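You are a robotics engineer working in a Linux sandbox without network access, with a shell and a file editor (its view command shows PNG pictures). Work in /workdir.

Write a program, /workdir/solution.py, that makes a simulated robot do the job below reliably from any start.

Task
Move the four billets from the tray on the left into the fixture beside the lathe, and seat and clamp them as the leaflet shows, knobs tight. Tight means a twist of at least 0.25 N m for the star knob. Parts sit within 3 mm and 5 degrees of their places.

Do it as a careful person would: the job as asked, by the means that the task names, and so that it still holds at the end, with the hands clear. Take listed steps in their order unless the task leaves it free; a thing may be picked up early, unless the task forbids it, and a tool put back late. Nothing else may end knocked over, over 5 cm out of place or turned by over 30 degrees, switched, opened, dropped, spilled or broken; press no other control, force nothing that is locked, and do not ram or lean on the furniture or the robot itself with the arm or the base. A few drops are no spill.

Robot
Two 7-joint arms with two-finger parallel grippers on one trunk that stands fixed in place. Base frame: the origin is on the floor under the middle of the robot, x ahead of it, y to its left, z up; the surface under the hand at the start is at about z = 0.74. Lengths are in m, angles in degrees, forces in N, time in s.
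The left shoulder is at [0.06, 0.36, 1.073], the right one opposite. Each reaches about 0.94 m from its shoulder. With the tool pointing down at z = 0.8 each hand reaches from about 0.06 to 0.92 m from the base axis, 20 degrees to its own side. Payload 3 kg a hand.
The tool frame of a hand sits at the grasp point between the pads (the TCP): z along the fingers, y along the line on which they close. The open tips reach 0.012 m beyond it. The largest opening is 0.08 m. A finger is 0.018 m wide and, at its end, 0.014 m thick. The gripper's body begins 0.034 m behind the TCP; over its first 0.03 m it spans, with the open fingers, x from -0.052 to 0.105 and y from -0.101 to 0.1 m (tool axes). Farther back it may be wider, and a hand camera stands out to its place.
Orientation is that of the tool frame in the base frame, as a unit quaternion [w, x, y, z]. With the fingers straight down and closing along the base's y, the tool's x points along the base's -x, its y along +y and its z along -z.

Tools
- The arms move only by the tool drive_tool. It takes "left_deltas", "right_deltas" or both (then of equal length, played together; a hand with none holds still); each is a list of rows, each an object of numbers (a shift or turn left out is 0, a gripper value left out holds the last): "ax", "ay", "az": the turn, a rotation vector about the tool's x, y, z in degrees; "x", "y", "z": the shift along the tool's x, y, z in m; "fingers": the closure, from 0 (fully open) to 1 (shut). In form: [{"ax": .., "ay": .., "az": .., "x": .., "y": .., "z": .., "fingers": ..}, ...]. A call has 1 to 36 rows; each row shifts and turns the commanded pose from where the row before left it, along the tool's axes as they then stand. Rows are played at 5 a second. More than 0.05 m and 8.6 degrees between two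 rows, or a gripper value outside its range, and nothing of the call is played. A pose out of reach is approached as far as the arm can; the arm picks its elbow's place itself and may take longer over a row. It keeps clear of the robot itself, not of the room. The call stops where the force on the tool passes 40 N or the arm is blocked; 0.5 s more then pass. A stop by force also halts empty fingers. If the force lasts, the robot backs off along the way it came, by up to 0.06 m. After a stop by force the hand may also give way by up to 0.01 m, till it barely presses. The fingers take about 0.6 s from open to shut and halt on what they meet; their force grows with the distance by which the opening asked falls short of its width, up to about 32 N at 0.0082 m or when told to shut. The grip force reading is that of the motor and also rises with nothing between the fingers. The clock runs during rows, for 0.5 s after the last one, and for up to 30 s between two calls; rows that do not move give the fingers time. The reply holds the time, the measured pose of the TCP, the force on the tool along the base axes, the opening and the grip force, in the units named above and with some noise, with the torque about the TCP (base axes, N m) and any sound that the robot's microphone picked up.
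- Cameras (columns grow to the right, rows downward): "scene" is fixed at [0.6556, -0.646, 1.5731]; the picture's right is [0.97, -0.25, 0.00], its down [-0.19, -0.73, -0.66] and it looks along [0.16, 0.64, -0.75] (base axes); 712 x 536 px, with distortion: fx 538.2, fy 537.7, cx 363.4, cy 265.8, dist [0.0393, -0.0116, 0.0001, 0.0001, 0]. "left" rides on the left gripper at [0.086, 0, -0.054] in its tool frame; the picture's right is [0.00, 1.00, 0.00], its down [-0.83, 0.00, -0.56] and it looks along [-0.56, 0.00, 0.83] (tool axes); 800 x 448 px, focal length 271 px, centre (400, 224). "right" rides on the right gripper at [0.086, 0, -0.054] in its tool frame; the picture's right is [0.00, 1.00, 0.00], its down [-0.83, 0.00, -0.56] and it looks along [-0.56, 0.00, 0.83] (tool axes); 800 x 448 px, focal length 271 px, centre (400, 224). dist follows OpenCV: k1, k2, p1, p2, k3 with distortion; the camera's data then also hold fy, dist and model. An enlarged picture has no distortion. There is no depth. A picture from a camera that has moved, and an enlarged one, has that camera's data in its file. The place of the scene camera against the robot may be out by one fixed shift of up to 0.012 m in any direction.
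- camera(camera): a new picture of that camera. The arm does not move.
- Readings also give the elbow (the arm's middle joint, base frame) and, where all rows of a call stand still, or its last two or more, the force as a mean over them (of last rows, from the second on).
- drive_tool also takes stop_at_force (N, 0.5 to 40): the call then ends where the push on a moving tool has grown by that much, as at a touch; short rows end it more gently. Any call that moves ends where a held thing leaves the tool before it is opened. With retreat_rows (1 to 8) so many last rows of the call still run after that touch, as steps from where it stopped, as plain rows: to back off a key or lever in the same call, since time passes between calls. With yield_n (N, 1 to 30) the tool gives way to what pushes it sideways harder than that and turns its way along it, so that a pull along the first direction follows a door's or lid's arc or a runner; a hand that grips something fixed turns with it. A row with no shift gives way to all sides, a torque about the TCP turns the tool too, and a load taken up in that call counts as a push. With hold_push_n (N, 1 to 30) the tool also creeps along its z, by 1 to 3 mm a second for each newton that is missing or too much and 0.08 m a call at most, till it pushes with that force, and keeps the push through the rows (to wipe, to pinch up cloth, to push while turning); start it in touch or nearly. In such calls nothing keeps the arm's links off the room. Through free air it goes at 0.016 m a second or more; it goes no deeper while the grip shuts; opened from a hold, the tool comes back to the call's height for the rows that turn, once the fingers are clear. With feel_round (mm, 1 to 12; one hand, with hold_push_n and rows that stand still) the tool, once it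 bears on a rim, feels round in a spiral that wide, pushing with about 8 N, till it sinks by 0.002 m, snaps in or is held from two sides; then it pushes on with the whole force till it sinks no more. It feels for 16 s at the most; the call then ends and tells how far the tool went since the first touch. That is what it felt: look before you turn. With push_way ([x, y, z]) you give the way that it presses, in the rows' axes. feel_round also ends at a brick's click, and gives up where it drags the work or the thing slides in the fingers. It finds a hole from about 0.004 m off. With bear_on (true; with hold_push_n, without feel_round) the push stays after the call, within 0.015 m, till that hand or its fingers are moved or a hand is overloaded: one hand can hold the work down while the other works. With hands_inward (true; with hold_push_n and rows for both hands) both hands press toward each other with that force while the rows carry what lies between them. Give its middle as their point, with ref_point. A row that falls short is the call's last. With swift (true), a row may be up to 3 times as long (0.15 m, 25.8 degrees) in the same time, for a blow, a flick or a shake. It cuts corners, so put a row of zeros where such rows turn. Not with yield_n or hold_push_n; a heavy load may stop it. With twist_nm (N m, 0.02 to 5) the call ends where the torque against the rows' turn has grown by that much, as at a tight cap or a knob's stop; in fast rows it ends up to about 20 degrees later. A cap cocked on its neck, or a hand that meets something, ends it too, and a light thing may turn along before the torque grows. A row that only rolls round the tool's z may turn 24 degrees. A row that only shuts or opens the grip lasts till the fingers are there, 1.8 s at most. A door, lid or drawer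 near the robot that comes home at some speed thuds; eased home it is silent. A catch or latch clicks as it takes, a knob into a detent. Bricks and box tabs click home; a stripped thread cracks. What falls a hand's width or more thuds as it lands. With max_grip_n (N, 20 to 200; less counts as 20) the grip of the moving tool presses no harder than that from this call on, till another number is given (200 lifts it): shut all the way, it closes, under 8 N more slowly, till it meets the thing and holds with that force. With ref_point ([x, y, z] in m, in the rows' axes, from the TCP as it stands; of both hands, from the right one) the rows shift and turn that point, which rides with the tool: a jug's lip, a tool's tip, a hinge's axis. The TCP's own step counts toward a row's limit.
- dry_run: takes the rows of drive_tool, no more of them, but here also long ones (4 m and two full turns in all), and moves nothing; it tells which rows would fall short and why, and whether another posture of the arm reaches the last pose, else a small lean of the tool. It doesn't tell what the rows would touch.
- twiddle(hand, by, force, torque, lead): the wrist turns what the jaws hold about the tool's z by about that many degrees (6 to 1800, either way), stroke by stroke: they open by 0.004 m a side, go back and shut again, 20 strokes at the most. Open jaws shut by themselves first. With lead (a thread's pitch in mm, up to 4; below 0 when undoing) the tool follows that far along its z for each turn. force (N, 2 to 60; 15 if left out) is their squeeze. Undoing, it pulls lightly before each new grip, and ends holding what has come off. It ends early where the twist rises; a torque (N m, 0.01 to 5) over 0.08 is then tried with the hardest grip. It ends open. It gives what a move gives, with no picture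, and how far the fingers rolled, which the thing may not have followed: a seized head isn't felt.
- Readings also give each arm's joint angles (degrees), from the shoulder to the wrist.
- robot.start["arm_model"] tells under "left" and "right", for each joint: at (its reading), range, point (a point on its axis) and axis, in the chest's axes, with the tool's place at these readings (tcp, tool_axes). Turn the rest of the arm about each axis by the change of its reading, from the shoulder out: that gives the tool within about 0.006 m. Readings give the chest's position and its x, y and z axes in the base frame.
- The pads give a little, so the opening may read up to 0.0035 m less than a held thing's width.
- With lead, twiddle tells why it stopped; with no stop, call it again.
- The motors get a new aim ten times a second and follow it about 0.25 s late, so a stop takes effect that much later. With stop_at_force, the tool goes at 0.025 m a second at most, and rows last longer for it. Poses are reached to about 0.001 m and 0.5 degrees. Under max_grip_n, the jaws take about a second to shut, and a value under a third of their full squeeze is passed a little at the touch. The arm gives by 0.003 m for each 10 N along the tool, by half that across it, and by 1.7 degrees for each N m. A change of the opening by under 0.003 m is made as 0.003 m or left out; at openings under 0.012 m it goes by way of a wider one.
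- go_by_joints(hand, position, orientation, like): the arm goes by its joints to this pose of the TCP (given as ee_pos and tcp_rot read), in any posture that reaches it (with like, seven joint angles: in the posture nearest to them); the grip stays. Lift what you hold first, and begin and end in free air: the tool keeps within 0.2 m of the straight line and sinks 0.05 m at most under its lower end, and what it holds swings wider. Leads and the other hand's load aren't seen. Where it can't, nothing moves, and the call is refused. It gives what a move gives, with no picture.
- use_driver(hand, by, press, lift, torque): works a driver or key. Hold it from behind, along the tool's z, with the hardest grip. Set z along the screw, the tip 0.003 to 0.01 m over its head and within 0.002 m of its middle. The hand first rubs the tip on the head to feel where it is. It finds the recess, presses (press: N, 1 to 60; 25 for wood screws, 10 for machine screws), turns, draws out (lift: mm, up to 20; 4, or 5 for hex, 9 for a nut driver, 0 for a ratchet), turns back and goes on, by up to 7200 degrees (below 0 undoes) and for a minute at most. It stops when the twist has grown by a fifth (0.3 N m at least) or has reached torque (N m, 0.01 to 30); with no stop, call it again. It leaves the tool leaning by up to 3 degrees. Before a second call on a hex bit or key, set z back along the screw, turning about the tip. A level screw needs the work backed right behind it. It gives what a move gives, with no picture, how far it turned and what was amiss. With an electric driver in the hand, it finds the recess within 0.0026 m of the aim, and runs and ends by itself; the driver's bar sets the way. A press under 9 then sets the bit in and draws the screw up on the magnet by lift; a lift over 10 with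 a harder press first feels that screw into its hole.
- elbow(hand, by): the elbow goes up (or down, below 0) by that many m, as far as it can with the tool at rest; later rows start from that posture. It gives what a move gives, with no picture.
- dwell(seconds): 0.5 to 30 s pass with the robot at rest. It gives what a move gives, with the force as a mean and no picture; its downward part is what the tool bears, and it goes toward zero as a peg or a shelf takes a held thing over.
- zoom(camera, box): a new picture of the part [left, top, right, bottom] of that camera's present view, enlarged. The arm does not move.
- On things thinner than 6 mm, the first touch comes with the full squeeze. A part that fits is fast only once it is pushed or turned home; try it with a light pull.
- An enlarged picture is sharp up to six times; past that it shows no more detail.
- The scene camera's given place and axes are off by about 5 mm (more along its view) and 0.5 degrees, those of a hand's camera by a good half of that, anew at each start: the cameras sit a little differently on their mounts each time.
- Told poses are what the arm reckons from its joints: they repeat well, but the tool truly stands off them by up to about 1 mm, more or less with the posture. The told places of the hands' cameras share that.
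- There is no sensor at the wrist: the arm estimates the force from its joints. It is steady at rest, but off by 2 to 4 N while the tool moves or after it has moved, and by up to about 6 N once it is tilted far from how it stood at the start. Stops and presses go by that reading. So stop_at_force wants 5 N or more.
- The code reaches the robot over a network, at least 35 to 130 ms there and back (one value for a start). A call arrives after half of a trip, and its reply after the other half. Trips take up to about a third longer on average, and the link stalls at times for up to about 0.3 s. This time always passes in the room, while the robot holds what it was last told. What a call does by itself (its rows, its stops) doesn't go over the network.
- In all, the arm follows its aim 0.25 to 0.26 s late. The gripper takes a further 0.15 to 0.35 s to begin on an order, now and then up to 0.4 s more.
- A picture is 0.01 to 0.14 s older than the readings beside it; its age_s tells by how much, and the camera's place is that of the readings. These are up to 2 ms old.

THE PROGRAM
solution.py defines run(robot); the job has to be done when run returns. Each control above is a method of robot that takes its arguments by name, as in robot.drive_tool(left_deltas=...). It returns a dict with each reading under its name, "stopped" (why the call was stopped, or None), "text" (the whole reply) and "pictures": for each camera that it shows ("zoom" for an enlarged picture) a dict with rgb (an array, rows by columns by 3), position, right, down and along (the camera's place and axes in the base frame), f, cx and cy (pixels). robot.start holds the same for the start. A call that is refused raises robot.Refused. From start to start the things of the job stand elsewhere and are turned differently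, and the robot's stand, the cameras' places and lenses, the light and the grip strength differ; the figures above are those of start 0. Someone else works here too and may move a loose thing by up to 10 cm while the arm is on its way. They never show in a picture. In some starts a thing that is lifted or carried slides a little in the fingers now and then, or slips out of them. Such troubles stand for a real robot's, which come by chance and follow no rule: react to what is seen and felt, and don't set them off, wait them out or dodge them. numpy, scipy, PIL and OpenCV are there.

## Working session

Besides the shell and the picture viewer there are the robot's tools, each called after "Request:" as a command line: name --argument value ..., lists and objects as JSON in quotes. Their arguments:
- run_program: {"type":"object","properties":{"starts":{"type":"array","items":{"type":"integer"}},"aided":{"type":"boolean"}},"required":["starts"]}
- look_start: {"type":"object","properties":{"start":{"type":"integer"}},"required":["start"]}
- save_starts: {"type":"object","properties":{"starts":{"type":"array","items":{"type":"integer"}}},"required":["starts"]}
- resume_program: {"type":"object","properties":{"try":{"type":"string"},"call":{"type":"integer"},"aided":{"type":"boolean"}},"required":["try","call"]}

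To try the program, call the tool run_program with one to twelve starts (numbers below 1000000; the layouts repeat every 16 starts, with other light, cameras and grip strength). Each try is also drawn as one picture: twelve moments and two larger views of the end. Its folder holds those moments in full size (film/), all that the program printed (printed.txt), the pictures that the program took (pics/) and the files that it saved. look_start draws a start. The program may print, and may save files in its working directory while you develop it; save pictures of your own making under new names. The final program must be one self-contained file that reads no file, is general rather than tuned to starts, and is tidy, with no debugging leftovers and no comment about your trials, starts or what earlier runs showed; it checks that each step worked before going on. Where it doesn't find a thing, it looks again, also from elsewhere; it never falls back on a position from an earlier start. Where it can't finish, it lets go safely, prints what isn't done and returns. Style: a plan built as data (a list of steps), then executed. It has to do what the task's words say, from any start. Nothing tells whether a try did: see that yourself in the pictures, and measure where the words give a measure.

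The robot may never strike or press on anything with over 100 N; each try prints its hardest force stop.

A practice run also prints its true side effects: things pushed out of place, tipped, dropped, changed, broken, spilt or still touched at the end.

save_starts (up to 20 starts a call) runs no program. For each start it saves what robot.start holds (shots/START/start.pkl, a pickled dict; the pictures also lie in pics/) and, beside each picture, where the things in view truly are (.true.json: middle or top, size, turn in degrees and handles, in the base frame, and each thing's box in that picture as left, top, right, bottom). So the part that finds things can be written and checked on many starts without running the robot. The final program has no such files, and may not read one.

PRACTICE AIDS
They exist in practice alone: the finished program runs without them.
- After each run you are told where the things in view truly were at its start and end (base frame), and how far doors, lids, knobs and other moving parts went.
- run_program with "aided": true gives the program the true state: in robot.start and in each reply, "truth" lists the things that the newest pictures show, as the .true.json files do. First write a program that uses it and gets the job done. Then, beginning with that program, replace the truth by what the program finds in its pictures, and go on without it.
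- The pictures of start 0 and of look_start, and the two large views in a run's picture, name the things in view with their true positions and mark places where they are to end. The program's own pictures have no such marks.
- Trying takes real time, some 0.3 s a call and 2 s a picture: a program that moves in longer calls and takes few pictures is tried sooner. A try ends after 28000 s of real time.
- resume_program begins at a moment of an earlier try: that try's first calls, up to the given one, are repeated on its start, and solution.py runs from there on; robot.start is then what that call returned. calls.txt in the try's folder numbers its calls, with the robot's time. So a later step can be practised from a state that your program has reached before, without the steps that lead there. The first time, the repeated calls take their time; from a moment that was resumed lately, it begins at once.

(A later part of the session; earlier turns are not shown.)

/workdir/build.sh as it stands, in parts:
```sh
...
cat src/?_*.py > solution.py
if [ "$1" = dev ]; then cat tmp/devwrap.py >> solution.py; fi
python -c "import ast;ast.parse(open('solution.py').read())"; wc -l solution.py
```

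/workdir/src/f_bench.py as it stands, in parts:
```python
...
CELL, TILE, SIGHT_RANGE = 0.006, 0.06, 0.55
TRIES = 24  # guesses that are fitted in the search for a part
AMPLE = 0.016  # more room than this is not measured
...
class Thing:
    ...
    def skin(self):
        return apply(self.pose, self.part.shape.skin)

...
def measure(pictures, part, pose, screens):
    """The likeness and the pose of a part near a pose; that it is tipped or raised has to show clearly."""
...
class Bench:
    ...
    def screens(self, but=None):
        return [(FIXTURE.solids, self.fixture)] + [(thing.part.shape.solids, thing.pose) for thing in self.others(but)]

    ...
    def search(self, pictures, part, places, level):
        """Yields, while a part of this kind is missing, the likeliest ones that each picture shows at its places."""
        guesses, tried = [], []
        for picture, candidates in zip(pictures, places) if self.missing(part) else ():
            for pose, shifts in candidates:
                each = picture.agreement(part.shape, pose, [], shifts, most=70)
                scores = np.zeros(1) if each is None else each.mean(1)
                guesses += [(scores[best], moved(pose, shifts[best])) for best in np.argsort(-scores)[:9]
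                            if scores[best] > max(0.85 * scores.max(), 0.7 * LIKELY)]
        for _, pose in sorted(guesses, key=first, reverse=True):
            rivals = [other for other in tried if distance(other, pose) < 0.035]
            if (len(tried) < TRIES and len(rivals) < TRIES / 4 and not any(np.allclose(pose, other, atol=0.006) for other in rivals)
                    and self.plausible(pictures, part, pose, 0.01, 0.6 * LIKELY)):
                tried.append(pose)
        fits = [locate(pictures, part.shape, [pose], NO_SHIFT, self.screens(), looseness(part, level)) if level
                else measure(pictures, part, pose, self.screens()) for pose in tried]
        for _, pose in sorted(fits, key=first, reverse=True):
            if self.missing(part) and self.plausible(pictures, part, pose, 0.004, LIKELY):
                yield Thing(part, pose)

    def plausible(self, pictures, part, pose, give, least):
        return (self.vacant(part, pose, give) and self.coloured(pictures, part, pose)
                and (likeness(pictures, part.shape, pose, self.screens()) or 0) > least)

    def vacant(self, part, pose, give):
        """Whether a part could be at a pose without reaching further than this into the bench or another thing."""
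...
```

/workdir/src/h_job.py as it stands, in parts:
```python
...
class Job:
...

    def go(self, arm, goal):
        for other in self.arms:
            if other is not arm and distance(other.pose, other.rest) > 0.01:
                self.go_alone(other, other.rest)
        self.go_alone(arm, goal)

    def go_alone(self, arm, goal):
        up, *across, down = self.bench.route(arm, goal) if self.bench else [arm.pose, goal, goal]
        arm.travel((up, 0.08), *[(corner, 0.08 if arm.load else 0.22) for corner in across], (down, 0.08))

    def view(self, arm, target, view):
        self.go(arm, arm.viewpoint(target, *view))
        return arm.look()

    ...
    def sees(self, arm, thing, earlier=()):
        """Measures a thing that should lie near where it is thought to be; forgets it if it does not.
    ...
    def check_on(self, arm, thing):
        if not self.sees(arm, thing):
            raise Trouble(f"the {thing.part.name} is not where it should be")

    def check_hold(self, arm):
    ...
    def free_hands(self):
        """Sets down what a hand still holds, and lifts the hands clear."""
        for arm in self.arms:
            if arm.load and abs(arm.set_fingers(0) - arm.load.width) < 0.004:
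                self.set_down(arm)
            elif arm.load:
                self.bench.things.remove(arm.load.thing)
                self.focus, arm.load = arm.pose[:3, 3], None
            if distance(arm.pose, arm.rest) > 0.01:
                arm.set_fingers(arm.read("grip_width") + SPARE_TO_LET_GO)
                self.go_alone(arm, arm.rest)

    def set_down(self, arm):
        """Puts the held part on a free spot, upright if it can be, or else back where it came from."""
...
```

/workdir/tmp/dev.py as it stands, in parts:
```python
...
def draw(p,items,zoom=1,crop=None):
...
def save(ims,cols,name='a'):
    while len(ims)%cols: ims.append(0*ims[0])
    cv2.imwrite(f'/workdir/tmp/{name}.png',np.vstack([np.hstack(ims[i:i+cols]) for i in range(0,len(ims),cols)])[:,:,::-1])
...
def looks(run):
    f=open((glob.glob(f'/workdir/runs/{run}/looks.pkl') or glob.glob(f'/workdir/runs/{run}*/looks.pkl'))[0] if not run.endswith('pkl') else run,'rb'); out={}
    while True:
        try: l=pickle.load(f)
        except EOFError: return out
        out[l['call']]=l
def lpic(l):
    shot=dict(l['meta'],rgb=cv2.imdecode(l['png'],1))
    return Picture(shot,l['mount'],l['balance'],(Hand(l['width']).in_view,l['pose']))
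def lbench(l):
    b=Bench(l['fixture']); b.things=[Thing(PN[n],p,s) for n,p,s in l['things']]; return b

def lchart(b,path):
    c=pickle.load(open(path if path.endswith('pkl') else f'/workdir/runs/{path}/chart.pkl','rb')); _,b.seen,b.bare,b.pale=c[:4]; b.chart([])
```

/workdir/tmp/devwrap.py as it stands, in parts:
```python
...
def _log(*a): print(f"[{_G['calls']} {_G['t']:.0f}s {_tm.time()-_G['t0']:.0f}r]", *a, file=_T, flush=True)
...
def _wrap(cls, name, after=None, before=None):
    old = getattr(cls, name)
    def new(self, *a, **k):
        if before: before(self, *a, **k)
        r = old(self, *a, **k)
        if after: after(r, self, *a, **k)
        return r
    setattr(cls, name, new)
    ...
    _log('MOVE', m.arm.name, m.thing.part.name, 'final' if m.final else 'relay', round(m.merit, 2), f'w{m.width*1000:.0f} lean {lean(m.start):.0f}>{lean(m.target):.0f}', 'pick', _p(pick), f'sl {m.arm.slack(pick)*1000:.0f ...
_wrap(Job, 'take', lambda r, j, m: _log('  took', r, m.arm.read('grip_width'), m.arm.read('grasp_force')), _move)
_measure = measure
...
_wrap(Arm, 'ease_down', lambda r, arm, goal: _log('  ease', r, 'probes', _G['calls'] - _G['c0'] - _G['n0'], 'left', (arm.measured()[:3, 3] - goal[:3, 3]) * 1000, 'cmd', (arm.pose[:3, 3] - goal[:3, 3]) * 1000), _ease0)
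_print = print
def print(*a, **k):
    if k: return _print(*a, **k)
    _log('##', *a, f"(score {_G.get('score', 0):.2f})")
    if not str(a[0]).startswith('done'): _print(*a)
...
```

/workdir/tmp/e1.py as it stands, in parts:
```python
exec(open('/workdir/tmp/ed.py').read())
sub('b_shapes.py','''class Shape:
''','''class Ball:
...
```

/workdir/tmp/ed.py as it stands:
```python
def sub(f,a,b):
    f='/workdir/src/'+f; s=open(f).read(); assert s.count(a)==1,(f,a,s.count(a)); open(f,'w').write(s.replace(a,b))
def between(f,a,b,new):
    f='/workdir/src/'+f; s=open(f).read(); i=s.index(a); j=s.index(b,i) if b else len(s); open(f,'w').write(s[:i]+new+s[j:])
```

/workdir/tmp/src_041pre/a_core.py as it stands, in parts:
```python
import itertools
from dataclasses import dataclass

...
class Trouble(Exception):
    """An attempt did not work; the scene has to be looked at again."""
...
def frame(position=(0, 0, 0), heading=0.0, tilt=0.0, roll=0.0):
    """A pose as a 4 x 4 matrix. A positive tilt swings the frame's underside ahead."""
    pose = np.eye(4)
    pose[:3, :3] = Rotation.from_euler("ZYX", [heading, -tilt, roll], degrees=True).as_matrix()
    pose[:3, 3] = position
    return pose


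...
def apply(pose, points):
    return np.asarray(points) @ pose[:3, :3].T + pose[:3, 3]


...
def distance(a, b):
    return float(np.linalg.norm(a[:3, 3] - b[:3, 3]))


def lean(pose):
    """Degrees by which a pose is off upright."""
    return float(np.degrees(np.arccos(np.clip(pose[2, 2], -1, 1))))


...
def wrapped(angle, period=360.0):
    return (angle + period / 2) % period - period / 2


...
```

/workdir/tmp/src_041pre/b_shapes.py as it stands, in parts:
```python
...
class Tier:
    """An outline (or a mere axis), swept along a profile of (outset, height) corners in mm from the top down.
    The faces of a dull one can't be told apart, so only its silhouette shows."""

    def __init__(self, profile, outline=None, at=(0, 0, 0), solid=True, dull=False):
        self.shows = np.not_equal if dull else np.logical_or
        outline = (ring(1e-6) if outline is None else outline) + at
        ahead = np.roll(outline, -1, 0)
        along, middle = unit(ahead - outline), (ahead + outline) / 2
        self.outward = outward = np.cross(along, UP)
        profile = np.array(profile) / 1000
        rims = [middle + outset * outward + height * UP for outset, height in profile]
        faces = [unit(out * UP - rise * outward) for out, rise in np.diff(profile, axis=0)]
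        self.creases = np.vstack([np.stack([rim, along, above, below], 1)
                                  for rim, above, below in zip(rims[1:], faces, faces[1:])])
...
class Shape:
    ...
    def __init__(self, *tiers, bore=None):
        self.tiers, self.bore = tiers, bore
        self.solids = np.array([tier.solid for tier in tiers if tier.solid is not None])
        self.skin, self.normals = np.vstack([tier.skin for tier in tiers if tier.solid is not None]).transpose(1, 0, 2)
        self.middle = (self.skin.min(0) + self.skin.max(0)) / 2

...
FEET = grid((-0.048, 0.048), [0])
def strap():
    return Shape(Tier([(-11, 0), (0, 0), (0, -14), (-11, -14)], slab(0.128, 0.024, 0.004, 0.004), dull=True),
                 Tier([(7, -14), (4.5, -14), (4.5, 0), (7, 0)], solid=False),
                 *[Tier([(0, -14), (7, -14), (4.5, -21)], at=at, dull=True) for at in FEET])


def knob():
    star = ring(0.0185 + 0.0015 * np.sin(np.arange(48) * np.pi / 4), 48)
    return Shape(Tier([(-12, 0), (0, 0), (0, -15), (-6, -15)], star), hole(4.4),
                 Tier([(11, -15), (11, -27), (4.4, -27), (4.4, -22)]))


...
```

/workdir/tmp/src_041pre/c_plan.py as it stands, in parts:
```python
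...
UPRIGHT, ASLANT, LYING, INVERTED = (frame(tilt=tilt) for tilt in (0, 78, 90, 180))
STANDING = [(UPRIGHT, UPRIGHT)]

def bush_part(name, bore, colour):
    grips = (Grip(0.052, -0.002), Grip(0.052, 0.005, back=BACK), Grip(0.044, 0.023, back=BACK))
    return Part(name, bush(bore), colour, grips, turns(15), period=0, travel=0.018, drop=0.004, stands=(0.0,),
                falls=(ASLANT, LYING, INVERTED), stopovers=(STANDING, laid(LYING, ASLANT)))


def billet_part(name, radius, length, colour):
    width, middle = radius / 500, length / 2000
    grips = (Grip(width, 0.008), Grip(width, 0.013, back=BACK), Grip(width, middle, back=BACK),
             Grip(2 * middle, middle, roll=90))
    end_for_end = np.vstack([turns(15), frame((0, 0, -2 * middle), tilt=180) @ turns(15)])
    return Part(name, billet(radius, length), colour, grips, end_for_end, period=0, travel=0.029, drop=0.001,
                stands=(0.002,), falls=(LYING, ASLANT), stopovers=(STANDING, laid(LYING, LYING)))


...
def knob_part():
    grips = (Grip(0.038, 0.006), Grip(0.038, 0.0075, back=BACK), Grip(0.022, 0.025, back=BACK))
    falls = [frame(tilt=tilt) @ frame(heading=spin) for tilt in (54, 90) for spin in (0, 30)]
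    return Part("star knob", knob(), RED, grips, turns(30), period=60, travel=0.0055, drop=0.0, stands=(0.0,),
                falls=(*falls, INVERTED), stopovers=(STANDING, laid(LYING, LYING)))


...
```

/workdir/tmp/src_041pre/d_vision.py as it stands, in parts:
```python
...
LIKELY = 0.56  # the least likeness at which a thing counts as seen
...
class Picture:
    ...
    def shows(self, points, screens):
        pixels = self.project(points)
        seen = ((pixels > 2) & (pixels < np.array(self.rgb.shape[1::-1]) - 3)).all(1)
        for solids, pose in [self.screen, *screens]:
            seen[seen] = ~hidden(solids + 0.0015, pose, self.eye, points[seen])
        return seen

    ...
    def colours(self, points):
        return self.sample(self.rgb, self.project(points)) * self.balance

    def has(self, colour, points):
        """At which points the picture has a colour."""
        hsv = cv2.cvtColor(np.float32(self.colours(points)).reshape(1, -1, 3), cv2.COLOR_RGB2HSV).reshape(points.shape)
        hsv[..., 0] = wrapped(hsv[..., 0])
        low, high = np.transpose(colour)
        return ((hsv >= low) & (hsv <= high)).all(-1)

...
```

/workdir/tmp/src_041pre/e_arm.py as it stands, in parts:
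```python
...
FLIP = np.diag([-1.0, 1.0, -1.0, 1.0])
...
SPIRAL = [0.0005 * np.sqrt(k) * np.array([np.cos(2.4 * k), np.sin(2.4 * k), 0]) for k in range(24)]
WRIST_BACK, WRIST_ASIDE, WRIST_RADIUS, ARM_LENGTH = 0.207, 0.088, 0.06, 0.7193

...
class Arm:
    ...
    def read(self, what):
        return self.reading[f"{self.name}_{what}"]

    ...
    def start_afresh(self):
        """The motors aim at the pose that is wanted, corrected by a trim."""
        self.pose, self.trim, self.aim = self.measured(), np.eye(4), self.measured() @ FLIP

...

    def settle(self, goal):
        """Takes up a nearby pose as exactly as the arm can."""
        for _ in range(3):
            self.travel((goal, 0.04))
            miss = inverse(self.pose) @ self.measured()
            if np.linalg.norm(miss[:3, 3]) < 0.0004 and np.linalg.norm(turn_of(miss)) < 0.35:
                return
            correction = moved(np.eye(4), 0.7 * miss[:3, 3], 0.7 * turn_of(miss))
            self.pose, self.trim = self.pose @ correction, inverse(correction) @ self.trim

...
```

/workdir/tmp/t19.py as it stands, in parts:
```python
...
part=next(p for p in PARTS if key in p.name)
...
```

Request:
resume_program --try "042_start13" --call 361 --aided true

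```text
start 13: the program ran to its end; ended at 956 s after 44 calls; force stops 0; side effects: fx strap1 is still touched; picture: runs/044_start13/film.png
truly, at the start (base frame, m): black seat bush middle [0.629, 0.168, 0.754], turned -119.0 degrees; long aluminium billet middle [0.671, 0.366, 0.781], turned -77.0 degrees; black seat bush middle [0.803, 0.166, 0.754], turned -103.0 degrees; long aluminium billet middle [0.775, 0.301, 0.781], turned -77.0 degrees; strap clamp middle [0.894, -0.295, 0.759], turned -122.0 degrees; bronze seat bush middle [0.716, 0.135, 0.754], turned -70.0 degrees; short brass billet middle [0.691, 0.282, 0.775], turned -77.0 degrees; bronze seat bush middle [0.912, 0.181, 0.754], turned -115.0 degrees; short brass billet middle [0.755, 0.385, 0.775], turned -77.0 degrees; strap clamp middle [0.857, -0.354, 0.759], turned -122.0 degrees; star knob middle [0.599, -0.216, 0.753], turned -66.0 degrees; star knob middle [0.715, -0.411, 0.753], turned -52.0 degrees; blue billet tray middle [0.723, 0.334, 0.75], turned -77.0 degrees
truly, at the end (base frame, m): black seat bush middle [0.828, 0.0, 0.766], turned 150.0 degrees; long aluminium billet middle [0.828, 0.0, 0.789], turned -76.0 degrees; black seat bush middle [0.732, 0.0, 0.766], turned -131.0 degrees; long aluminium billet middle [0.733, 0.0, 0.789], turned -47.0 degrees; strap clamp middle [0.894, -0.295, 0.759], turned -122.0 degrees; bronze seat bush middle [0.828, -0.1, 0.766], turned -115.0 degrees; short brass billet middle [0.732, -0.1, 0.782], turned -62.0 degrees; bronze seat bush middle [0.732, -0.1, 0.766], turned -130.0 degrees; short brass billet middle [0.828, -0.1, 0.782], turned 79.0 degrees; strap clamp middle [0.478, -0.441, 1.038], turned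 -90.0 degrees; star knob middle [0.599, -0.216, 0.753], turned -66.0 degrees; star knob middle [0.715, -0.411, 0.753], turned -52.0 degrees; blue billet tray middle [0.723, 0.334, 0.75], turned -77.0 degrees
-29.] [ 337. -424. 1234.] [ 755. -311.  979.] [ 56. -15.  -0.] 849
  pick [ -7.  63.  67.  77. -50.  70. -46.] [ 363. -319. 1188.] [649.  90. 947.] [105.  10.   0.] 853
  rest [-121.   44.  117.  140.  -41.   70.   22.] [  24. -563. 1326.] [ 480. -440. 1043.] [-0. -0. -0.] 858
v2 [-31.  42.  57.  89. -27.  74.  64.] [ 305. -427. 1278.] [ 700. -199.  993.] [-34. -10.  -0.] 862
  pick [ -8.  66.  71.  76. -54.  72. -45.] [ 367. -322. 1177.] [650.  89. 948.] [105.  10.   0.] 868
  rest [-118.   48.  116.  140.  -45.   73.   25.] [  27. -583. 1309.] [ 480. -440. 1043.] [ 0. -0. -0.] 873
v3 [-28.  53.  62.  94. -52.  62.  17.] [ 337. -426. 1233.] [ 710. -123.  924.] [31.  5. -0.] 878
  pick [ -8.  67.  72.  76. -55.  72. -45.] [ 368. -324. 1174.] [649.  89. 947.] [105.  10.   0.] 882
  rest [-117.   50.  115.  140.  -47.   74.   26.] [  28. -590. 1303.] [ 480. -440. 1043.] [ 0. -0. -0.] 887
v4 [-33.  51.  76. 101. -71.  82. -60.] [ 320. -435. 1255.] [ 666. -141.  980.] [121. -20.   0.] 893
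  pick [ -8.  69.  75.  76. -59.  74. -44.] [ 371. -326. 1165.] [650.  89. 947.] [105.  10.   0.] 896
  rest [-114.   54.  114.  139.  -50.   78.   28.] [  33. -608. 1284.] [ 480. -441. 1043.] [ 0. -0. -0.] 901
v0 [-66.  40.  91. 114. -35.  85.  28.] [ 217. -512. 1316.] [ 558. -260. 1036.] [ 11. -15.  -0.] 904
  pick [ -9.  69.  75.  76. -59.  75. -44.] [ 372. -327. 1165.] [650.  89. 948.] [105.  10.   0.] 909
  rest [-114.   55.  114.  139.  -50.   78.   28.] [  33. -611. 1281.] [ 480. -441. 1043.] [ 0. -0. -0.] 914
v1 [ -5.  64.  66.  58. -63.  99. -29.] [ 364. -310. 1181.] [727. -69. 978.] [ 75. -15.   0.] 918
  pick [ -9.  71.  77.  75. -61.  76. -43.] [ 374. -329. 1158.] [650.  89. 948.] [105.  10.   0.] 921
  rest [-112.   58.  114.  139.  -52.   80.   30.] [  35. -619. 1270.] [ 479. -440. 1043.] [ 0.  0. -0.] 927
v2 [-30.  50.  68.  88. -38.  78.  70.] [ 326. -424. 1251.] [ 674. -122.  993.] [-27. -10.  -0.] 931
  pick [ -9.  71.  77.  76. -61.  76. -43.] [ 374. -329. 1159.] [650.  89. 948.] [105.  10.   0.] 936
  rest [-113.   57.  114.  139.  -51.   79.   29.] [  33. -616. 1275.] [ 479. -441. 1044.] [ 0. -0. -0.] 942
v3 [ -2.  69.  63.  61. -59.  74.  10.] [ 370. -296. 1153.] [736.  38. 924.] [41.  5. -0.] 947
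  pick [ -9.  70.  76.  76. -61.  75. -43.] [ 373. -329. 1160.] [649.  90. 948.] [105.  10.   0.] 951
  rest [-113.   56.  114.  139.  -51.   78.   29.] [  34. -613. 1278.] [ 480. -441. 1043.] [ 0. -0. -0.] 956
calls 44 pics 0 sim 956s real 320s cpu 1s mem 103
```

```bash
cd /workdir; head -32 runs/044_start13/printed.txt | cut -c1-150
```

```text
up [164. -83. -92.  73. -91.  85.  57.] [ 384. -368. 1111.] [748. -20. 929.] [-0. 10. -0.] 754
None angles: [-16.0, -18.9, 5.1, 143.2, 2.2, 55.5, -12.5]
right_elbow: [0.039, -0.346, 1.3989]
chest position: [0.0002, 0.0001, 1.073]
chest axes: [[1.0, 0.0, -0.0001], [0.0, 1.0, 0.0], [0.0001, 0.0, 1.0]]
rest [-16. -19.   5. 143.   2.  56. -12.] [  39. -346. 1399.] [ 480. -440. 1043.] [-0.  0.  0.] 761
v0 [ 1. 29. 17. 83. -8. 85.  5.] [ 280. -333. 1312.] [ 681. -204. 1036.] [ 14. -15.  -0.] 764
  pick [  9.  46.  36.  79. -18.  59. -60.] [ 321. -268. 1246.] [650.  90. 948.] [105.  10.   0.] 769
  rest [-30. -20.  18. 143.   7.  56. -16.] [  44. -321. 1397.] [ 480. -441. 1043.] [-0. -0. -0.] 774
v1 [-18.  10.  27. 119. -18.  63. -38.] [ 194. -364. 1371.] [ 592. -318.  979.] [ 57. -15.   0.] 778
  pick [  7.  47.  40.  79. -22.  60. -58.] [ 326. -274. 1241.] [650.  89. 948.] [105.  10.   0.] 782
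  rest [-36. -21.  25. 143.  10.  56. -19.] [  47. -308. 1395.] [ 480. -440. 1043.] [ 0. -0. -0.] 788
v2 [ 10.  50.  39.  63. -21.  82.  57.] [ 331. -262. 1227.] [667.  49. 992.] [-14. -10.  -0.] 792
  pick [ -3.  57.  59.  78. -41.  66. -50.] [ 352. -307. 1208.] [649.  90. 948.] [105.  10.   0.] 797
  rest [-128.   36.  122.  141.  -34.   65.   16.] [  21. -522. 1354.] [ 480. -441. 1043.] [ 0. -0. -0.] 803
v3 [-112.  -40.  132.   99.   38.   53.  -34.] [ 210. -156. 1279.] [663. -54. 924.] [38.  5. -0.] 808
  pick [-118.  -46.  143.   78.   40.   65.  -88.] [ 235. -143. 1244.] [650.  89. 948.] [105.  10.   0.] 812
  rest [-131.   34.  124.  141.  -31.   63.   14.] [  21. -510. 1361.] [ 480. -441. 1044.] [-0. -0. -0.] 817
v4 [-119.  -53.  140.   64.   12.   67. -103.] [ 246. -131. 1212.] [707.  61. 979.] [134. -20.   0.] 823
  pick [-117.  -47.  140.   77.   42.   66.  -90.] [ 231. -138. 1241.] [650.  89. 948.] [105.  10.   0.] 826
  rest [-130.   34.  124.  141.  -32.   64.   14.] [  21. -512. 1360.] [ 479. -440. 1043.] [ 0. -0. -0.] 831
v0 [-139.  -44.  125.   75.   31.   93.  -17.] [ 296. -243. 1266.] [ 715. -304. 1035.] [  5. -15.  -0.] 834
  pick [-117.  -48.  140.   77.   42.   66.  -90.] [ 232. -138. 1240.] [650.  90. 948.] [105.  10.   0.] 839
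  rest [-131.   34.  124.  141.  -31.   63.   14.] [  21. -510. 1360.] [ 480. -440. 1044.] [-0. -0. -0.] 845
v1 [-26.  51.  54.  72. -48.  89. -29.] [ 337. -424. 1234.] [ 755. -311.  979.] [ 56. -15.  -0.] 849
  pick [ -7.  63.  67.  77. -50.  70. -46.] [ 363. -319. 1188.] [649.  90. 947.] [105.  10.   0.] 853
  rest [-121.   44.  117.  140.  -41.   70.   22.] [  24. -563. 1326.] [ 480. -440. 1043.] [-0. -0. -0.] 858
v2 [-31.  42.  57.  89. -27.  74.  64.] [ 305. -427. 1278.] [ 700. -199.  993.] [-34. -10.  -0.] 862
  pick [ -8.  66.  71.  76. -54.  72. -45.] [ 367. -322. 1177.] [650.  89. 948.] [105.  10.   0.] 868
  rest [-118.   48.  116.  140.  -45.   73.   25.] [  27. -583. 1309.] [ 480. -440. 1043.] [ 0. -0. -0.] 873
v3 [-28.  53.  62.  94. -52.  62.  17.] [ 337. -426. 1233.] [ 710. -123.  924.] [31.  5. -0.] 878
  pick [ -8.  67.  72.  76. -55.  72. -45.] [ 368. -324. 1174.] [649.  89. 947.] [105.  10.   0.] 882
```

```bash
cd /workdir; python - <<'E'
exec(open('tmp/ed.py').read())
sub('e_arm.py','''    def settle(self, goal):''','''    def wound(self):
        """Degrees by which the upper arm has rolled; that adds up from move to move, and costs reach."""
        return abs(self.read("joint angles")[2])

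    def unwind(self):
        """Brings the elbow back on top while the hand is at rest."""
        turn = np.roll(Rotation.from_matrix((self.rest @ FLIP)[:3, :3]).as_quat(), 1)
        with contextlib.suppress(self.robot.Refused):
            self.reading = self.robot.go_by_joints(hand=self.name, position=self.rest[:3, 3].tolist(),
                                                   orientation=turn.tolist(), like=EASY_POSTURE)
            self.start_afresh()

    def settle(self, goal):''')
sub('e_arm.py','''WRIST_BACK, WRIST_ASIDE''','''EASY_POSTURE = [0, -20, 0, 140, 0, 55, 0]
WRIST_BACK, WRIST_ASIDE''')
sub('a_core.py','import itertools\n','import contextlib\nimport itertools\n')
between('h_job.py','    def go(self, arm, goal):','    def go_alone','''    def go(self, arm, goal):
        for each in self.arms:
            if each is not arm or each.wound() > 50 and not each.load:
                self.park(each)
        self.go_alone(arm, goal)

    def park(self, arm):
        if distance(arm.pose, arm.rest) > 0.01:
            self.go_alone(arm, arm.rest)
        if arm.wound() > 15:
            arm.unwind()

''')
sub('h_job.py','''                self.go_alone(arm, arm.rest)

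    def set_down''','''                self.park(arm)

    def set_down''')
s=open('tmp/devwrap.py').read()
s=s.replace("_print = print\n","_wrap(Arm, 'unwind', lambda r, arm: _log('  unwound', arm.name, _G['q'], '->', np.round(arm.read('joint angles'))), lambda arm: _G.update(q=np.round(arm.read('joint angles'))))\n_print = print\n")
s=s.replace("lambda r, j, m: _log('  took', r, m.arm.read('grip_width'), m.arm.read('grasp_force'))","lambda r, j, m: _log('  took', r, m.arm.read('grip_width'), m.arm.read('grasp_force'), 'q3', round(m.arm.wound()))")
open('tmp/devwrap.py','w').write(s)
E
for s in 0 3; do echo == $s; n=$(grep -n "DROP star" runs/042_start$s/trace.txt | head -1 | cut -d: -f1); sed -n $((n)),$((n+34))p runs/042_start$s/trace.txt | grep -v "afresh\|SOUND\|^chest\|^left j\|^right j\|heard\|feel" | cut -c1-170; done
```

```text
== 0
[406 789s 1200r] DROP star knob [ 763.6 -214.8  806.5] [42.2  0.  -0. ]
[406 789s 1200r] ## seat the left star knob: the right arm dropped it on purpose (score 0.85)
[413 806s 1211r] stock True missing [('star knob', 1)]
[417 830s 1258r] stock True missing [('star knob', 1)]
[418 852s 1333r]   stray 0.72 [ 705.6 -190.8  763.4] [78.6  0.   0. ]
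[419 852s 1341r]   seen False star knob 0.71 [ 708.  -185.1  756.3] [79.1  3.3 -0.2] lean 3 err [ -0.8  -0.3 -10.2] ttilt 180
[420 855s 1343r]   stray 0.70 [ 705.2 -190.5  763.4] [20.5  0.   0. ]
[421 855s 1351r]   seen False star knob 0.69 [ 708.  -184.4  756.4] [19.1  1.2 -0.6] lean 1 err [ -0.7  -0.5 -10.1] ttilt 180
[422 858s 1353r]   stray 0.70 [ 705.6 -190.7  763.4] [18.5  0.   0. ]
[423 858s 1361r]   seen False star knob 0.71 [ 708.  -185.1  756.4] [19.   2.1  2.5] lean 3 err [ -0.7  -0.4 -10. ] ttilt 180
[424 860s 1363r]   stray 0.69 [ 705.1 -190.5  763.4] [20.8  0.   0. ]
[425 860s 1368r]   seen False star knob 0.70 [ 708.  -185.1  756.3] [19.7  2.3  2.5] lean 3 err [ -0.7  -0.3 -10.2] ttilt 180
[430 874s 1381r] stock True missing [('star knob', 1)]
[435 888s 1398r] stock True missing [('star knob', 1)]
[435 888s 1460r] MOVE right star knob final 0.71 w38 lean 0>0 pick [ 629.9 -231.9  761.4] [77.7  8.   0. ] sl 222 put [779.6   0.  867.3] [60.  8.  0.] sl 26
[438 911s 1479r]   on True star knob 0.86 [ 629.6 -231.5  766.5] [107.8   0.   -0. ] lean 0 err [-0.4  0.5  0. ] ttilt 0
[442 918s 1486r]   took True 0.0374 32.1
[443 921s 1491r] DROP star knob [ 652.9 -178.1  831.9] [73.  0. -0.]
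[443 921s 1491r] ## seat the left star knob: the right arm dropped it on purpose (score 0.86)
[450 940s 1509r] stock True missing [('star knob', 2)]
[454 969s 1597r] stock True missing [('star knob', 2)]
[455 992s 1673r]   stray 0.68 [ 599.4 -139.1  763.4] [14.  0.  0.]
[456 992s 1675r]   seen False star knob 0.65 [ 598.5 -130.   756.8] [ 16.9 -22.5  -3.1] lean 23 err [-3.3 -1.2 -8.6] ttilt 180
[457 994s 1676r]   stray 0.66 [ 599.8 -139.1  763.4] [71.  0.  0.]
[458 994s 1681r]   seen False star knob 0.67 [ 596.4 -131.8  756.6] [77.3 -0.7  9.8] lean 10 err [-2.9 -0.4 -9.7] ttilt 180
[459 996s 1683r]   stray 0.66 [ 599.5 -139.3  763.4] [15.4  0.   0. ]
[460 996s 1689r]   seen False star knob 0.64 [ 598.9 -129.9  757.4] [ 15.8 -23.2  -4.9] lean 24 err [-2.9 -1.4 -8. ] ttilt 180
[461 1000s 1691r]   stray 0.60 [ 708.4 -185.9  768.2] [20.  0.  0.]
[462 1000s 1698r]   seen False star knob 0.57 [ 708.4 -185.   767.1] [19.6  0.   0. ] lean 0 err [-0.6 -1.   0.6] ttilt 180
[463 1004s 1700r]   stray 0.60 [ 708.5 -185.9  768.5] [19.  0.  0.]
[464 1004s 1708r]   seen False star knob 0.57 [ 708.5 -184.   765.9] [22.1  0.   0. ] lean 0 err [-0.5  0.  -0.6] ttilt 180
[465 1007s 1710r]   stray 0.60 [ 708.2 -185.4  767.8] [24.7  0.   0. ]
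[466 1007s 1716r]   seen False star knob 0.55 [ 708.2 -184.6  767.1] [26.8  0.   0. ] lean 0 err [-0.8 -0.6  0.6] ttilt 180
== 3
[406 836s 1314r] DROP star knob [711.  -34.5 902.3] [59.9 -0.   0. ]
[406 836s 1314r] ## seat the left star knob: the right arm dropped it on purpose (score 0.88)
[413 854s 1331r] stock True missing [('star knob', 1)]
[414 878s 1428r]   stray 0.83 [582.8 -10.3 765.8] [85.9  0.   0. ]
[415 878s 1434r]   seen True star knob 0.83 [583.  -10.4 766.5] [86.1  0.   0. ] lean 0 err [ 0.   0.6 -0. ] ttilt 0
[415 878s 1434r] MOVE right star knob final 0.71 w38 lean 0>0 pick [ 615.4 -195.5  762.4] [40.1  8.   0. ] sl 239 put [780.5   0.3 867.8] [59.9  8.   0. ] sl 25
[418 886s 1444r]   on True star knob 0.88 [ 616.1 -195.   767.1] [69.7  0.  -0. ] lean 0 err [ 0.1 -0.   0.6] ttilt 0
[421 893s 1450r]   took True 0.0375 31.2
[422 895s 1455r] DROP star knob [ 630.6 -171.6  820.7] [42.9  0.   0. ]
[422 895s 1455r] ## seat the left star knob: the right arm dropped it on purpose (score 0.88)
[429 912s 1472r] stock True missing [('star knob', 1)]
[430 937s 1549r]   stray 0.82 [ 640.7 -246.5  739.2] [170.9  -1.  179.8]
[431 937s 1556r]   seen False star knob 0.83 [ 640.7 -246.3  739.4] [ 170.6   -1.1 -179.8] lean 179 err [ 0.5 -0.2 -0.1] ttilt 180
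[431 937s 1556r]   stray 0.82 [ 640.7 -246.5  739.2] [170.9  -1.  179.8]
[432 937s 1567r]   seen False star knob 0.83 [ 640.7 -246.3  739.4] [ 170.5   -1.2 -179.9] lean 179 err [ 0.4 -0.3 -0.1] ttilt 180
[432 937s 1567r]   stray 0.82 [ 640.7 -246.5  739.1] [170.9  -1.  179.8]
[433 937s 1578r]   seen False star knob 0.83 [ 640.7 -246.3  739.4] [170.7  -1.1 179.9] lean 179 err [ 0.4 -0.3 -0.1] ttilt 180
[434 945s 1581r]   stray 0.82 [ 640.7 -246.5  739.2] [170.9  -1.1 179.7]
[435 945s 1589r]   seen False star knob 0.83 [ 640.7 -246.3  739.4] [170.7  -1.1 179.9] lean 179 err [ 0.4 -0.3 -0.1] ttilt 180
[435 945s 1589r]   stray 0.82 [ 640.7 -246.5  739.2] [-129.1   -0.8 -179.3]
[436 945s 1598r]   seen False star knob 0.83 [ 640.7 -246.3  739.5] [-129.2   -0.7 -179.1] lean 179 err [ 0.4 -0.3 -0. ] ttilt 180
[437 951s 1601r]   stray 0.82 [ 640.7 -246.5  739.2] [-129.1   -0.7 -179.3]
[438 951s 1611r]   seen False star knob 0.83 [ 640.7 -246.3  739.4] [-129.3   -0.6 -179. ] lean 179 err [ 0.4 -0.3 -0.1] ttilt 180
[442 961s 1623r] stock True missing [('star knob', 1)]
[443 979s 1684r]   stray 0.63 [ 642.4 -250.4  763.7] [20.9  0.   0. ]
[444 979s 1692r]   seen False star knob 0.68 [ 640.5 -245.7  756.1] [21.1 -5.7 -3.3] lean 7 err [ -0.4  -0.9 -10.3] ttilt 180
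[449 993s 1704r] stock True missing [('star knob', 1)]
[454 1012s 1724r] stock True missing [('star knob', 1)]
[454 1012s 1781r] MOVE right star knob final 0.68 w38 lean 0>0 pick [583.  -10.4 760.5] [-3.9  8.   0. ] sl 187 put [780.5   0.3 867.8] [59.9  8.   0. ] sl 25
[457 1038s 1797r]   on True star knob 0.87 [583.4 -10.5 766.8] [26. -0.  0.] lean 0 err [0.4 0.5 0.3] ttilt 0
[461 1045s 1804r]   took True 0.0375 30.3
```

```bash
cd /workdir; cat > tmp/t26.py <<'E'
exec(open('/workdir/tmp/dev.py').read())
ims=[]
for spec in sys.argv[1:]:
    run,call=spec.split(':')[:2]; l=looks(run)[int(call)]; p=lpic(l); b=lbench(l); lchart(b,run)
    t=b.things[-1]; b.things.remove(t)
    sc,pose=measure([p],t.part,t.pose,b.screens()); part=t.part
    faces = apply(pose, part.shape.skin[part.shape.normals @ pose[2, :3] > 0.6]); sh=p.shows(faces,b.screens())
    hsv=cv2.cvtColor(np.float32(p.colours(faces[sh])).reshape(1,-1,3),cv2.COLOR_RGB2HSV)[0]
    print(spec,round(sc,2),pose[:3,3]*1000,round(lean(pose)),'vac',b.vacant(part,pose,.004),'col',len(faces),sh.sum(),p.has(part.colour,faces[sh]).mean(),'hsv',np.percentile(wrapped(hsv[:,0]),[10,50,90]),np.percentile(hsv[:,1],[10,50,90]),np.percentile(hsv[:,2],[10,50,90]))
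    ims.append(draw(p,[(part.shape,pose,b.screens())],4,(320,320)))
save(ims,4)
E
python tmp/t26.py 042_start3:431 042_start3:444 042_start0:419 042_start0:456
```

```text
042_start3:431 0.85 [ 641.04 -245.85  738.6 ] 179 vac True col 42 42 0.40476190476190477 hsv [ 2.25 28.94 44.85] [0.63 0.67 0.7 ] [0.32 0.43 0.46]
042_start3:444 0.69 [ 638.43 -245.95  759.73] 0 vac False col 48 48 0.5833333333333334 hsv [ 2.19  8.23 44.56] [0.61 0.67 0.77] [0.25 0.36 0.42]
042_start0:419 0.68 [ 706.71 -184.59  759.44] 0 vac False col 48 48 0.4791666666666667 hsv [ 2.71  9.16 44.57] [0.65 0.68 0.82] [0.23 0.29 0.36]
042_start0:456 0.73 [ 594.5  -132.26  759.44] 0 vac False col 48 48 0.5833333333333334 hsv [ 2.24  7.2  43.4 ] [0.61 0.65 0.8 ] [0.27 0.39 0.47]
```

View /workdir/tmp/a.png

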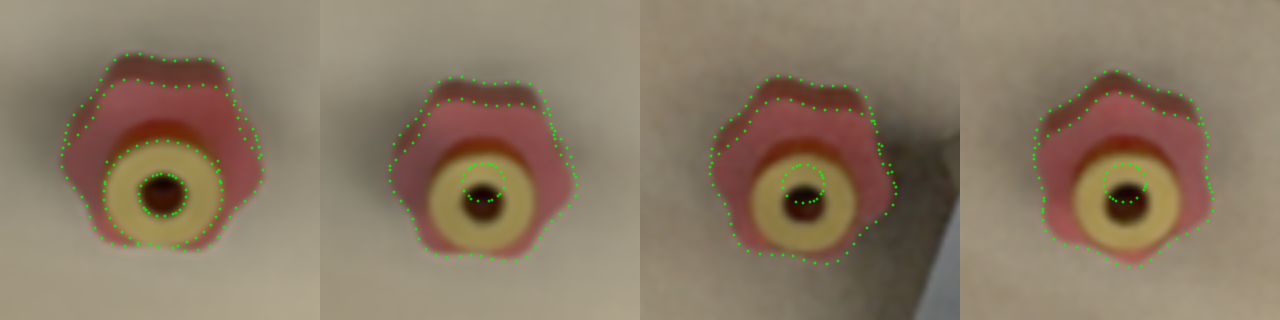

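```bash
cd /workdir; cat tmp/t19.py; for s in 1 5; do echo == $s; n=$(grep -n "DROP star" runs/042_start$s/trace.txt | tail -1 | cut -d: -f1); sed -n $((n)),$((n+60))p runs/042_start$s/trace.txt | grep -v "afresh\|SOUND\|^chest\|^left j\|^right j\|heard\|feel\|stray\|stock" | head -16| cut -c1-190; done
```

```text
# t19.py RUN:call:partkey -> details of the stray search
exec(open('/workdir/tmp/dev.py').read())
np.set_printoptions(precision=0)
run,c,key=sys.argv[1].split(':'); c=int(c); L=looks(run); cs=sorted(L)
ls=[L[k] for k in cs[cs.index(c)-1:cs.index(c)+1]]; ps=[lpic(l) for l in ls]; b=lbench(ls[-1])
lchart(b,run)
part=next(p for p in PARTS if key in p.name)
T=[x for x in ls[-1]["truth"] if x["name"]==part.name]
b.things=[t for t in b.things if t.seated or t.part is not part or len(sys.argv)>2 and min(np.linalg.norm(x["centre"]-apply(t.pose,part.shape.middle)) for x in T)<.006]
print([(t['centre'],t['tilt'],t['yaw']) for t in ls[-1]['truth'] if key in t['name']])
m=measure
def measure(pictures,part,pose,screens):
    t=time.time(); s,p=m(pictures,part,pose,screens)
    print(f"{likeness(pictures,part.shape,pose,screens):.2f}",pose[:3,3]*1000,angles(pose),'->',f'{s:.2f}',p[:3,3]*1000,angles(p),b.vacant(part,p,.004),b.coloured(pictures,part,p),f'{time.time()-t:.1f}s'); return s,p
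t=time.time()
for th in b.strays(ps,ps[-1].eye+ps[-1].told[:3,2]*(ps[-1].eye[2]-.77)/-ps[-1].told[2,2]): print('yield',th.pose[:3,3]*1000)
print(time.time()-t)
== 1
[407 811s 1165r] DROP star knob [716.3 -31.1 902.7] [60.2 -0.  -0. ]
[407 811s 1165r] ## seat the left star knob: the right arm dropped it on purpose (score 0.86)
[416 852s 1240r]   seen True star knob 0.79 [718.1 -38.3 797.3] [36.1  0.   0. ] lean 0 err [-0.9  0.7  0.8] ttilt 0
[427 904s 1374r]   seen False star knob 0.64 [629.7   8.2 758.6] [19.1 -1.1 -2.6] lean 3 err [-1.4 -0.5 -7.9] ttilt 180
[429 908s 1382r]   seen False star knob 0.62 [628.5   7.7 759. ] [21.4  8.2 -0.7] lean 8 err [-0.6  0.2 -7.4] ttilt 180
[431 911s 1389r]   seen False star knob 0.64 [629.8   8.3 758.4] [22.4 -0.1 -0.5] lean 0 err [-1.2  0.1 -8.1] ttilt 180
[433 914s 1399r]   seen False star knob 0.67 [629.6   7.7 757.3] [20.5 -1.  -0.2] lean 1 err [-1.6 -0.4 -9.2] ttilt 180
[435 918s 1410r]   seen False star knob 0.66 [629.6   8.2 758.3] [21.  -0.7 -2.3] lean 2 err [-1.3 -0.4 -8.2] ttilt 180
[443 965s 1510r]   seen False star knob 0.81 [629.4   8.  740.7] [-130.2   -1.   179.9] lean 179 err [-1.8 -0.2  1.2] ttilt 180
[445 969s 1523r]   seen False star knob 0.80 [629.4   8.1 740.6] [-130.4   -1.1  179.9] lean 179 err [-1.8 -0.1  1.1] ttilt 180
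[447 972s 1534r]   seen False star knob 0.79 [629.3   8.1 740.7] [174.   -0.4 179. ] lean 179 err [-1.8 -0.1  1.2] ttilt 180
[447 972s 1535r] MOVE right star knob final 0.42 w38 lean 0>0 pick [718.1 -38.3 791.3] [96.1 30.   0. ] sl 93 put [778.9   0.2 868.2] [60.2 30.   0. ] sl 77
[451 990s 1551r]   on False star knob 0.00 [710.1 -46.3 797.3] [96.1  0.   0. ] lean 0 err [-8.9 -7.3  0.8] ttilt 0
[451 990s 1551r] ## seat the left star knob: the star knob is not where it should be (score 0.00)
[459 1033s 1654r]   seen True star knob 0.80 [718.  -38.4 796.8] [96.4  0.   0. ] lean 0 err [-1.   0.6  0.3] ttilt 0
[470 1070s 1722r]   seen False star knob 0.66 [629.4   7.2 755.9] [20.3 -0.2  0.7] lean 1 err [ -1.7  -0.6 -10.6] ttilt 180
== 5
[364 678s 992r] DROP star knob [ 751.3 -214.6  855.8] [38.8 -0.   0. ]
[364 678s 992r] ## seat the left star knob: the right arm dropped it on purpose (score 0.86)
[373 720s 1082r]   seen False star knob 0.59 [ 764.4 -216.6  762.4] [-17.2  29.  -22.6] lean 36 err [  4.7  -6.4 -10.5] ttilt 142
[375 723s 1091r]   seen False star knob 0.58 [ 764.4 -216.7  762.7] [ 36.   -2.9 -35.7] lean 36 err [  4.6  -6.4 -10.3] ttilt 142
[377 726s 1099r]   seen False star knob 0.59 [ 764.4 -216.6  762.6] [ 35.9  -3.  -35.7] lean 36 err [  4.6  -6.3 -10.4] ttilt 142
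[379 730s 1107r]   seen False star knob 0.59 [ 764.4 -216.7  762.5] [ 91.9 -32.2 -16.9] lean 36 err [  4.6  -6.4 -10.4] ttilt 142
[385 762s 1183r]   seen False star knob 0.60 [ 609.5 -134.1  758.1] [ 24.9 -15.3  -5.1] lean 16 err [-1.2 -2.7 -7.9] ttilt 180
[387 765s 1191r]   seen False star knob 0.60 [ 609.4 -134.1  758.1] [ 86.8 -13.   10.6] lean 17 err [-1.3 -3.  -7.9] ttilt 180
[389 769s 1197r]   seen False star knob 0.49 [ 610.6 -143.7  764.6] [83.6  0.   0. ] lean 0 err [ 2.6 -9.7 -1.9] ttilt 180
[391 772s 1202r]   seen False star knob 0.53 [ 607.5 -134.1  764.9] [ 31.1  -7.3 -20.8] lean 22 err [ 0.6 -5.  -0.6] ttilt 180
[393 775s 1209r]   seen False star knob 0.53 [ 607.6 -134.3  765.3] [ 31.6  -8.1 -20.6] lean 22 err [ 0.6 -5.3 -0.2] ttilt 180
[395 778s 1216r]   seen False star knob 0.55 [ 608.3 -133.5  762.7] [ 29.2 -15.3 -19.7] lean 25 err [-0.4 -5.2 -2.5] ttilt 180
[407 838s 1356r]   seen False star knob 0.80 [ 608.  -135.5  738.7] [ 174.6    0.7 -179.3] lean 179 err [ 0.2 -1.4 -0.8] ttilt 180
[409 841s 1363r]   seen False star knob 0.80 [ 608.2 -135.4  738.9] [174.5   0.1 179.8] lean 180 err [ 0.2 -1.4 -0.6] ttilt 180
[411 844s 1370r]   seen False star knob 0.79 [ 608.3 -135.3  739. ] [-125.5   -0.2  179.9] lean 180 err [ 0.3 -1.4 -0.5] ttilt 180
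[413 848s 1377r]   seen False star knob 0.79 [ 608.2 -135.4  739. ] [-125.6   -0.1  179.9] lean 180 err [ 0.3 -1.4 -0.5] ttilt 180
```

```bash
cd /workdir; python - <<'E'
exec(open('tmp/ed.py').read())
sub('b_shapes.py','''    The faces of a dull one can't be told apart, so only its silhouette shows."""

    def __init__(self, profile, outline=None, at=(0, 0, 0), solid=True, dull=False):
        self.shows = np.not_equal if dull else np.logical_or
''','''    The faces of a dull one can't be told apart, so only its silhouette shows; an insert has a colour of its own."""

    def __init__(self, profile, outline=None, at=(0, 0, 0), solid=True, dull=False, insert=False):
        self.shows, self.insert = np.not_equal if dull else np.logical_or, insert
''')
sub('b_shapes.py','''        self.solids = np.array([tier.solid for tier in tiers if tier.solid is not None])
        self.skin, self.normals = np.vstack([tier.skin for tier in tiers if tier.solid is not None]).transpose(1, 0, 2)
''','''        tiers = [tier for tier in tiers if tier.solid is not None]
        self.solids = np.array([tier.solid for tier in tiers])
        self.skin = np.vstack([tier.skin[:, 0] for tier in tiers])
        self.coat, self.normals = np.vstack([tier.skin for tier in tiers if not tier.insert]).transpose(1, 0, 2)
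''')
sub('b_shapes.py','at=at, dull=True) for at in FEET','at=at, dull=True, insert=True) for at in FEET')
sub('b_shapes.py','(4.4, -27), (4.4, -22)]))','(4.4, -27), (4.4, -22)], insert=True))')
sub('f_bench.py','part.shape.skin[part.shape.normals','part.shape.coat[part.shape.normals')
between('f_bench.py','''        for _, pose in sorted(guesses, key=first, reverse=True):''','''        fits = [''','''        for _, pose in sorted(guesses, key=first, reverse=True):
            rivals = [other for other in tried if distance(other, pose) < 0.035 and abs(lean(other) - lean(pose)) < 20]
            if (len(tried) < TRIES and len(rivals) < RIVALS
                    and not any(np.allclose(pose, other, atol=0.006) for other in rivals)
                    and self.plausible(pictures, part, pose, 0.01, 0.6 * LIKELY)):
                tried.append(pose)
''')
sub('f_bench.py','TRIES = 24  # guesses that are fitted in the search for a part','TRIES, RIVALS = 28, 4  # guesses that are fitted in the search for a part, and of those at one place in one posture')
sub('c_plan.py','''    falls = [frame(tilt=tilt) @ frame(heading=spin) for tilt in (54, 90) for spin in (0, 30)]''','''    falls = [frame(tilt=tilt) @ frame(heading=spin) for tilt in (54, 90, 135) for spin in (0, 30)]''')
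sub('c_plan.py','falls=(ASLANT, LYING, INVERTED)','falls=(ASLANT, LYING, INVERTED, *PROPPED)')
sub('c_plan.py','falls=(LYING, ASLANT), stopovers','falls=(LYING, ASLANT, PROPPED[0]), stopovers')
sub('c_plan.py','''STANDING = [''','''PROPPED = (frame(tilt=40), frame(tilt=135))
STANDING = [''')
sub('h_job.py','''        if not self.sees(arm, thing):
            raise Trouble(f"the {thing.part.name} is not where it should be")
''','''        if not self.sees(arm, thing):
            raise Trouble(f"the {thing.part.name} is not where it should be")
''')
E
sed -i 's/part.shape.skin\[part.shape.normals/part.shape.coat[part.shape.normals/' tmp/t26.py
grep -n "stock True" runs/042_start8/trace.txt | sed -n 2,12p | cut -c1-90;  grep -n "stock True" runs/042_start5/trace.txt | sed -n 1,5p | cut -c1-90
for a in 042_start0:417:knob 042_start3:442:knob; do python tmp/t19.py $a keep | tail -14 | cut -c1-150; done
```

```text
134:[350 618s 828r] stock True missing [('star knob', 1)]
135:[354 630s 848r] stock True missing [('star knob', 1)]
136:[359 650s 879r] stock True missing [('star knob', 1)]
137:[364 665s 895r] stock True missing [('star knob', 1)]
145:[380 713s 967r] stock True missing [('star knob', 2)]
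154:[392 754s 1072r] stock True missing [('star knob', 2)]
155:[397 771s 1092r] stock True missing [('star knob', 2)]
156:[402 784s 1107r] stock True missing [('star knob', 2)]
158:[408 817s 1173r] stock True missing [('star knob', 2)]
159:[412 843s 1229r] stock True missing [('star knob', 2)]
160:[417 856s 1242r] stock True missing [('star knob', 2)]
119:[330 554s 750r] stock True missing [('star knob', 1)]
128:[342 591s 822r] stock True missing [('star knob', 1)]
133:[351 630s 900r] stock True missing [('star knob', 1)]
134:[356 648s 936r] stock True missing [('star knob', 1)]
142:[371 696s 1004r] stock True missing [('star knob', 2)]
0.43 [ 696. -196.  752.] [180.  45. 180.] -> 0.57 [ 697. -197.  750.] [-177.   15. -173.] True True 0.8s
0.39 [ 705. -205.  752.] [-96.  45. 180.] -> 0.66 [ 704. -199.  750.] [-135.   11. -172.] True True 0.8s
0.36 [ 696. -198.  752.] [-177.   38. -153.] -> 0.60 [ 704. -190.  743.] [ 173.   10. -167.] True True 0.8s
yield [ 709. -182.  737.]
yield [ 709. -182.  737.]
yield [ 709. -182.  737.]
yield [ 709. -182.  737.]
yield [ 706. -189.  762.]
yield [ 706. -189.  762.]
yield [ 707. -195.  745.]
yield [ 704. -199.  750.]
yield [ 704. -190.  743.]
yield [ 697. -197.  750.]
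28.615891218185425
0.48 [ 646. -258.  753.] [-66.  45. 180.] -> 0.72 [ 641. -254.  743.] [-68.  14. 175.] True True 1.3s
0.46 [ 648. -251.  764.] [150.  54.   0.] -> 0.54 [ 648. -252.  760.] [-147.   32.  -43.] True False 1.1s
0.44 [ 650. -266.  761.] [-156.   60.  -90.] -> 0.48 [ 646. -265.  759.] [-156.   49.  -93.] True False 1.2s
0.44 [ 650. -264.  760.] [114.  90.   0.] -> 0.49 [ 646. -263.  758.] [-159.   51.  -89.] True True 1.2s
0.39 [ 643. -263.  760.] [84. 90.  0.] -> 0.45 [ 642. -263.  757.] [173.  59. -85.] True False 1.2s
yield [ 640. -246.  738.]
yield [ 640. -246.  738.]
yield [ 640. -246.  738.]
yield [ 640. -246.  737.]
yield [ 642. -254.  743.]
yield [ 641. -254.  743.]
yield [ 641. -254.  743.]
yield [ 642. -254.  743.]
29.51352071762085
```

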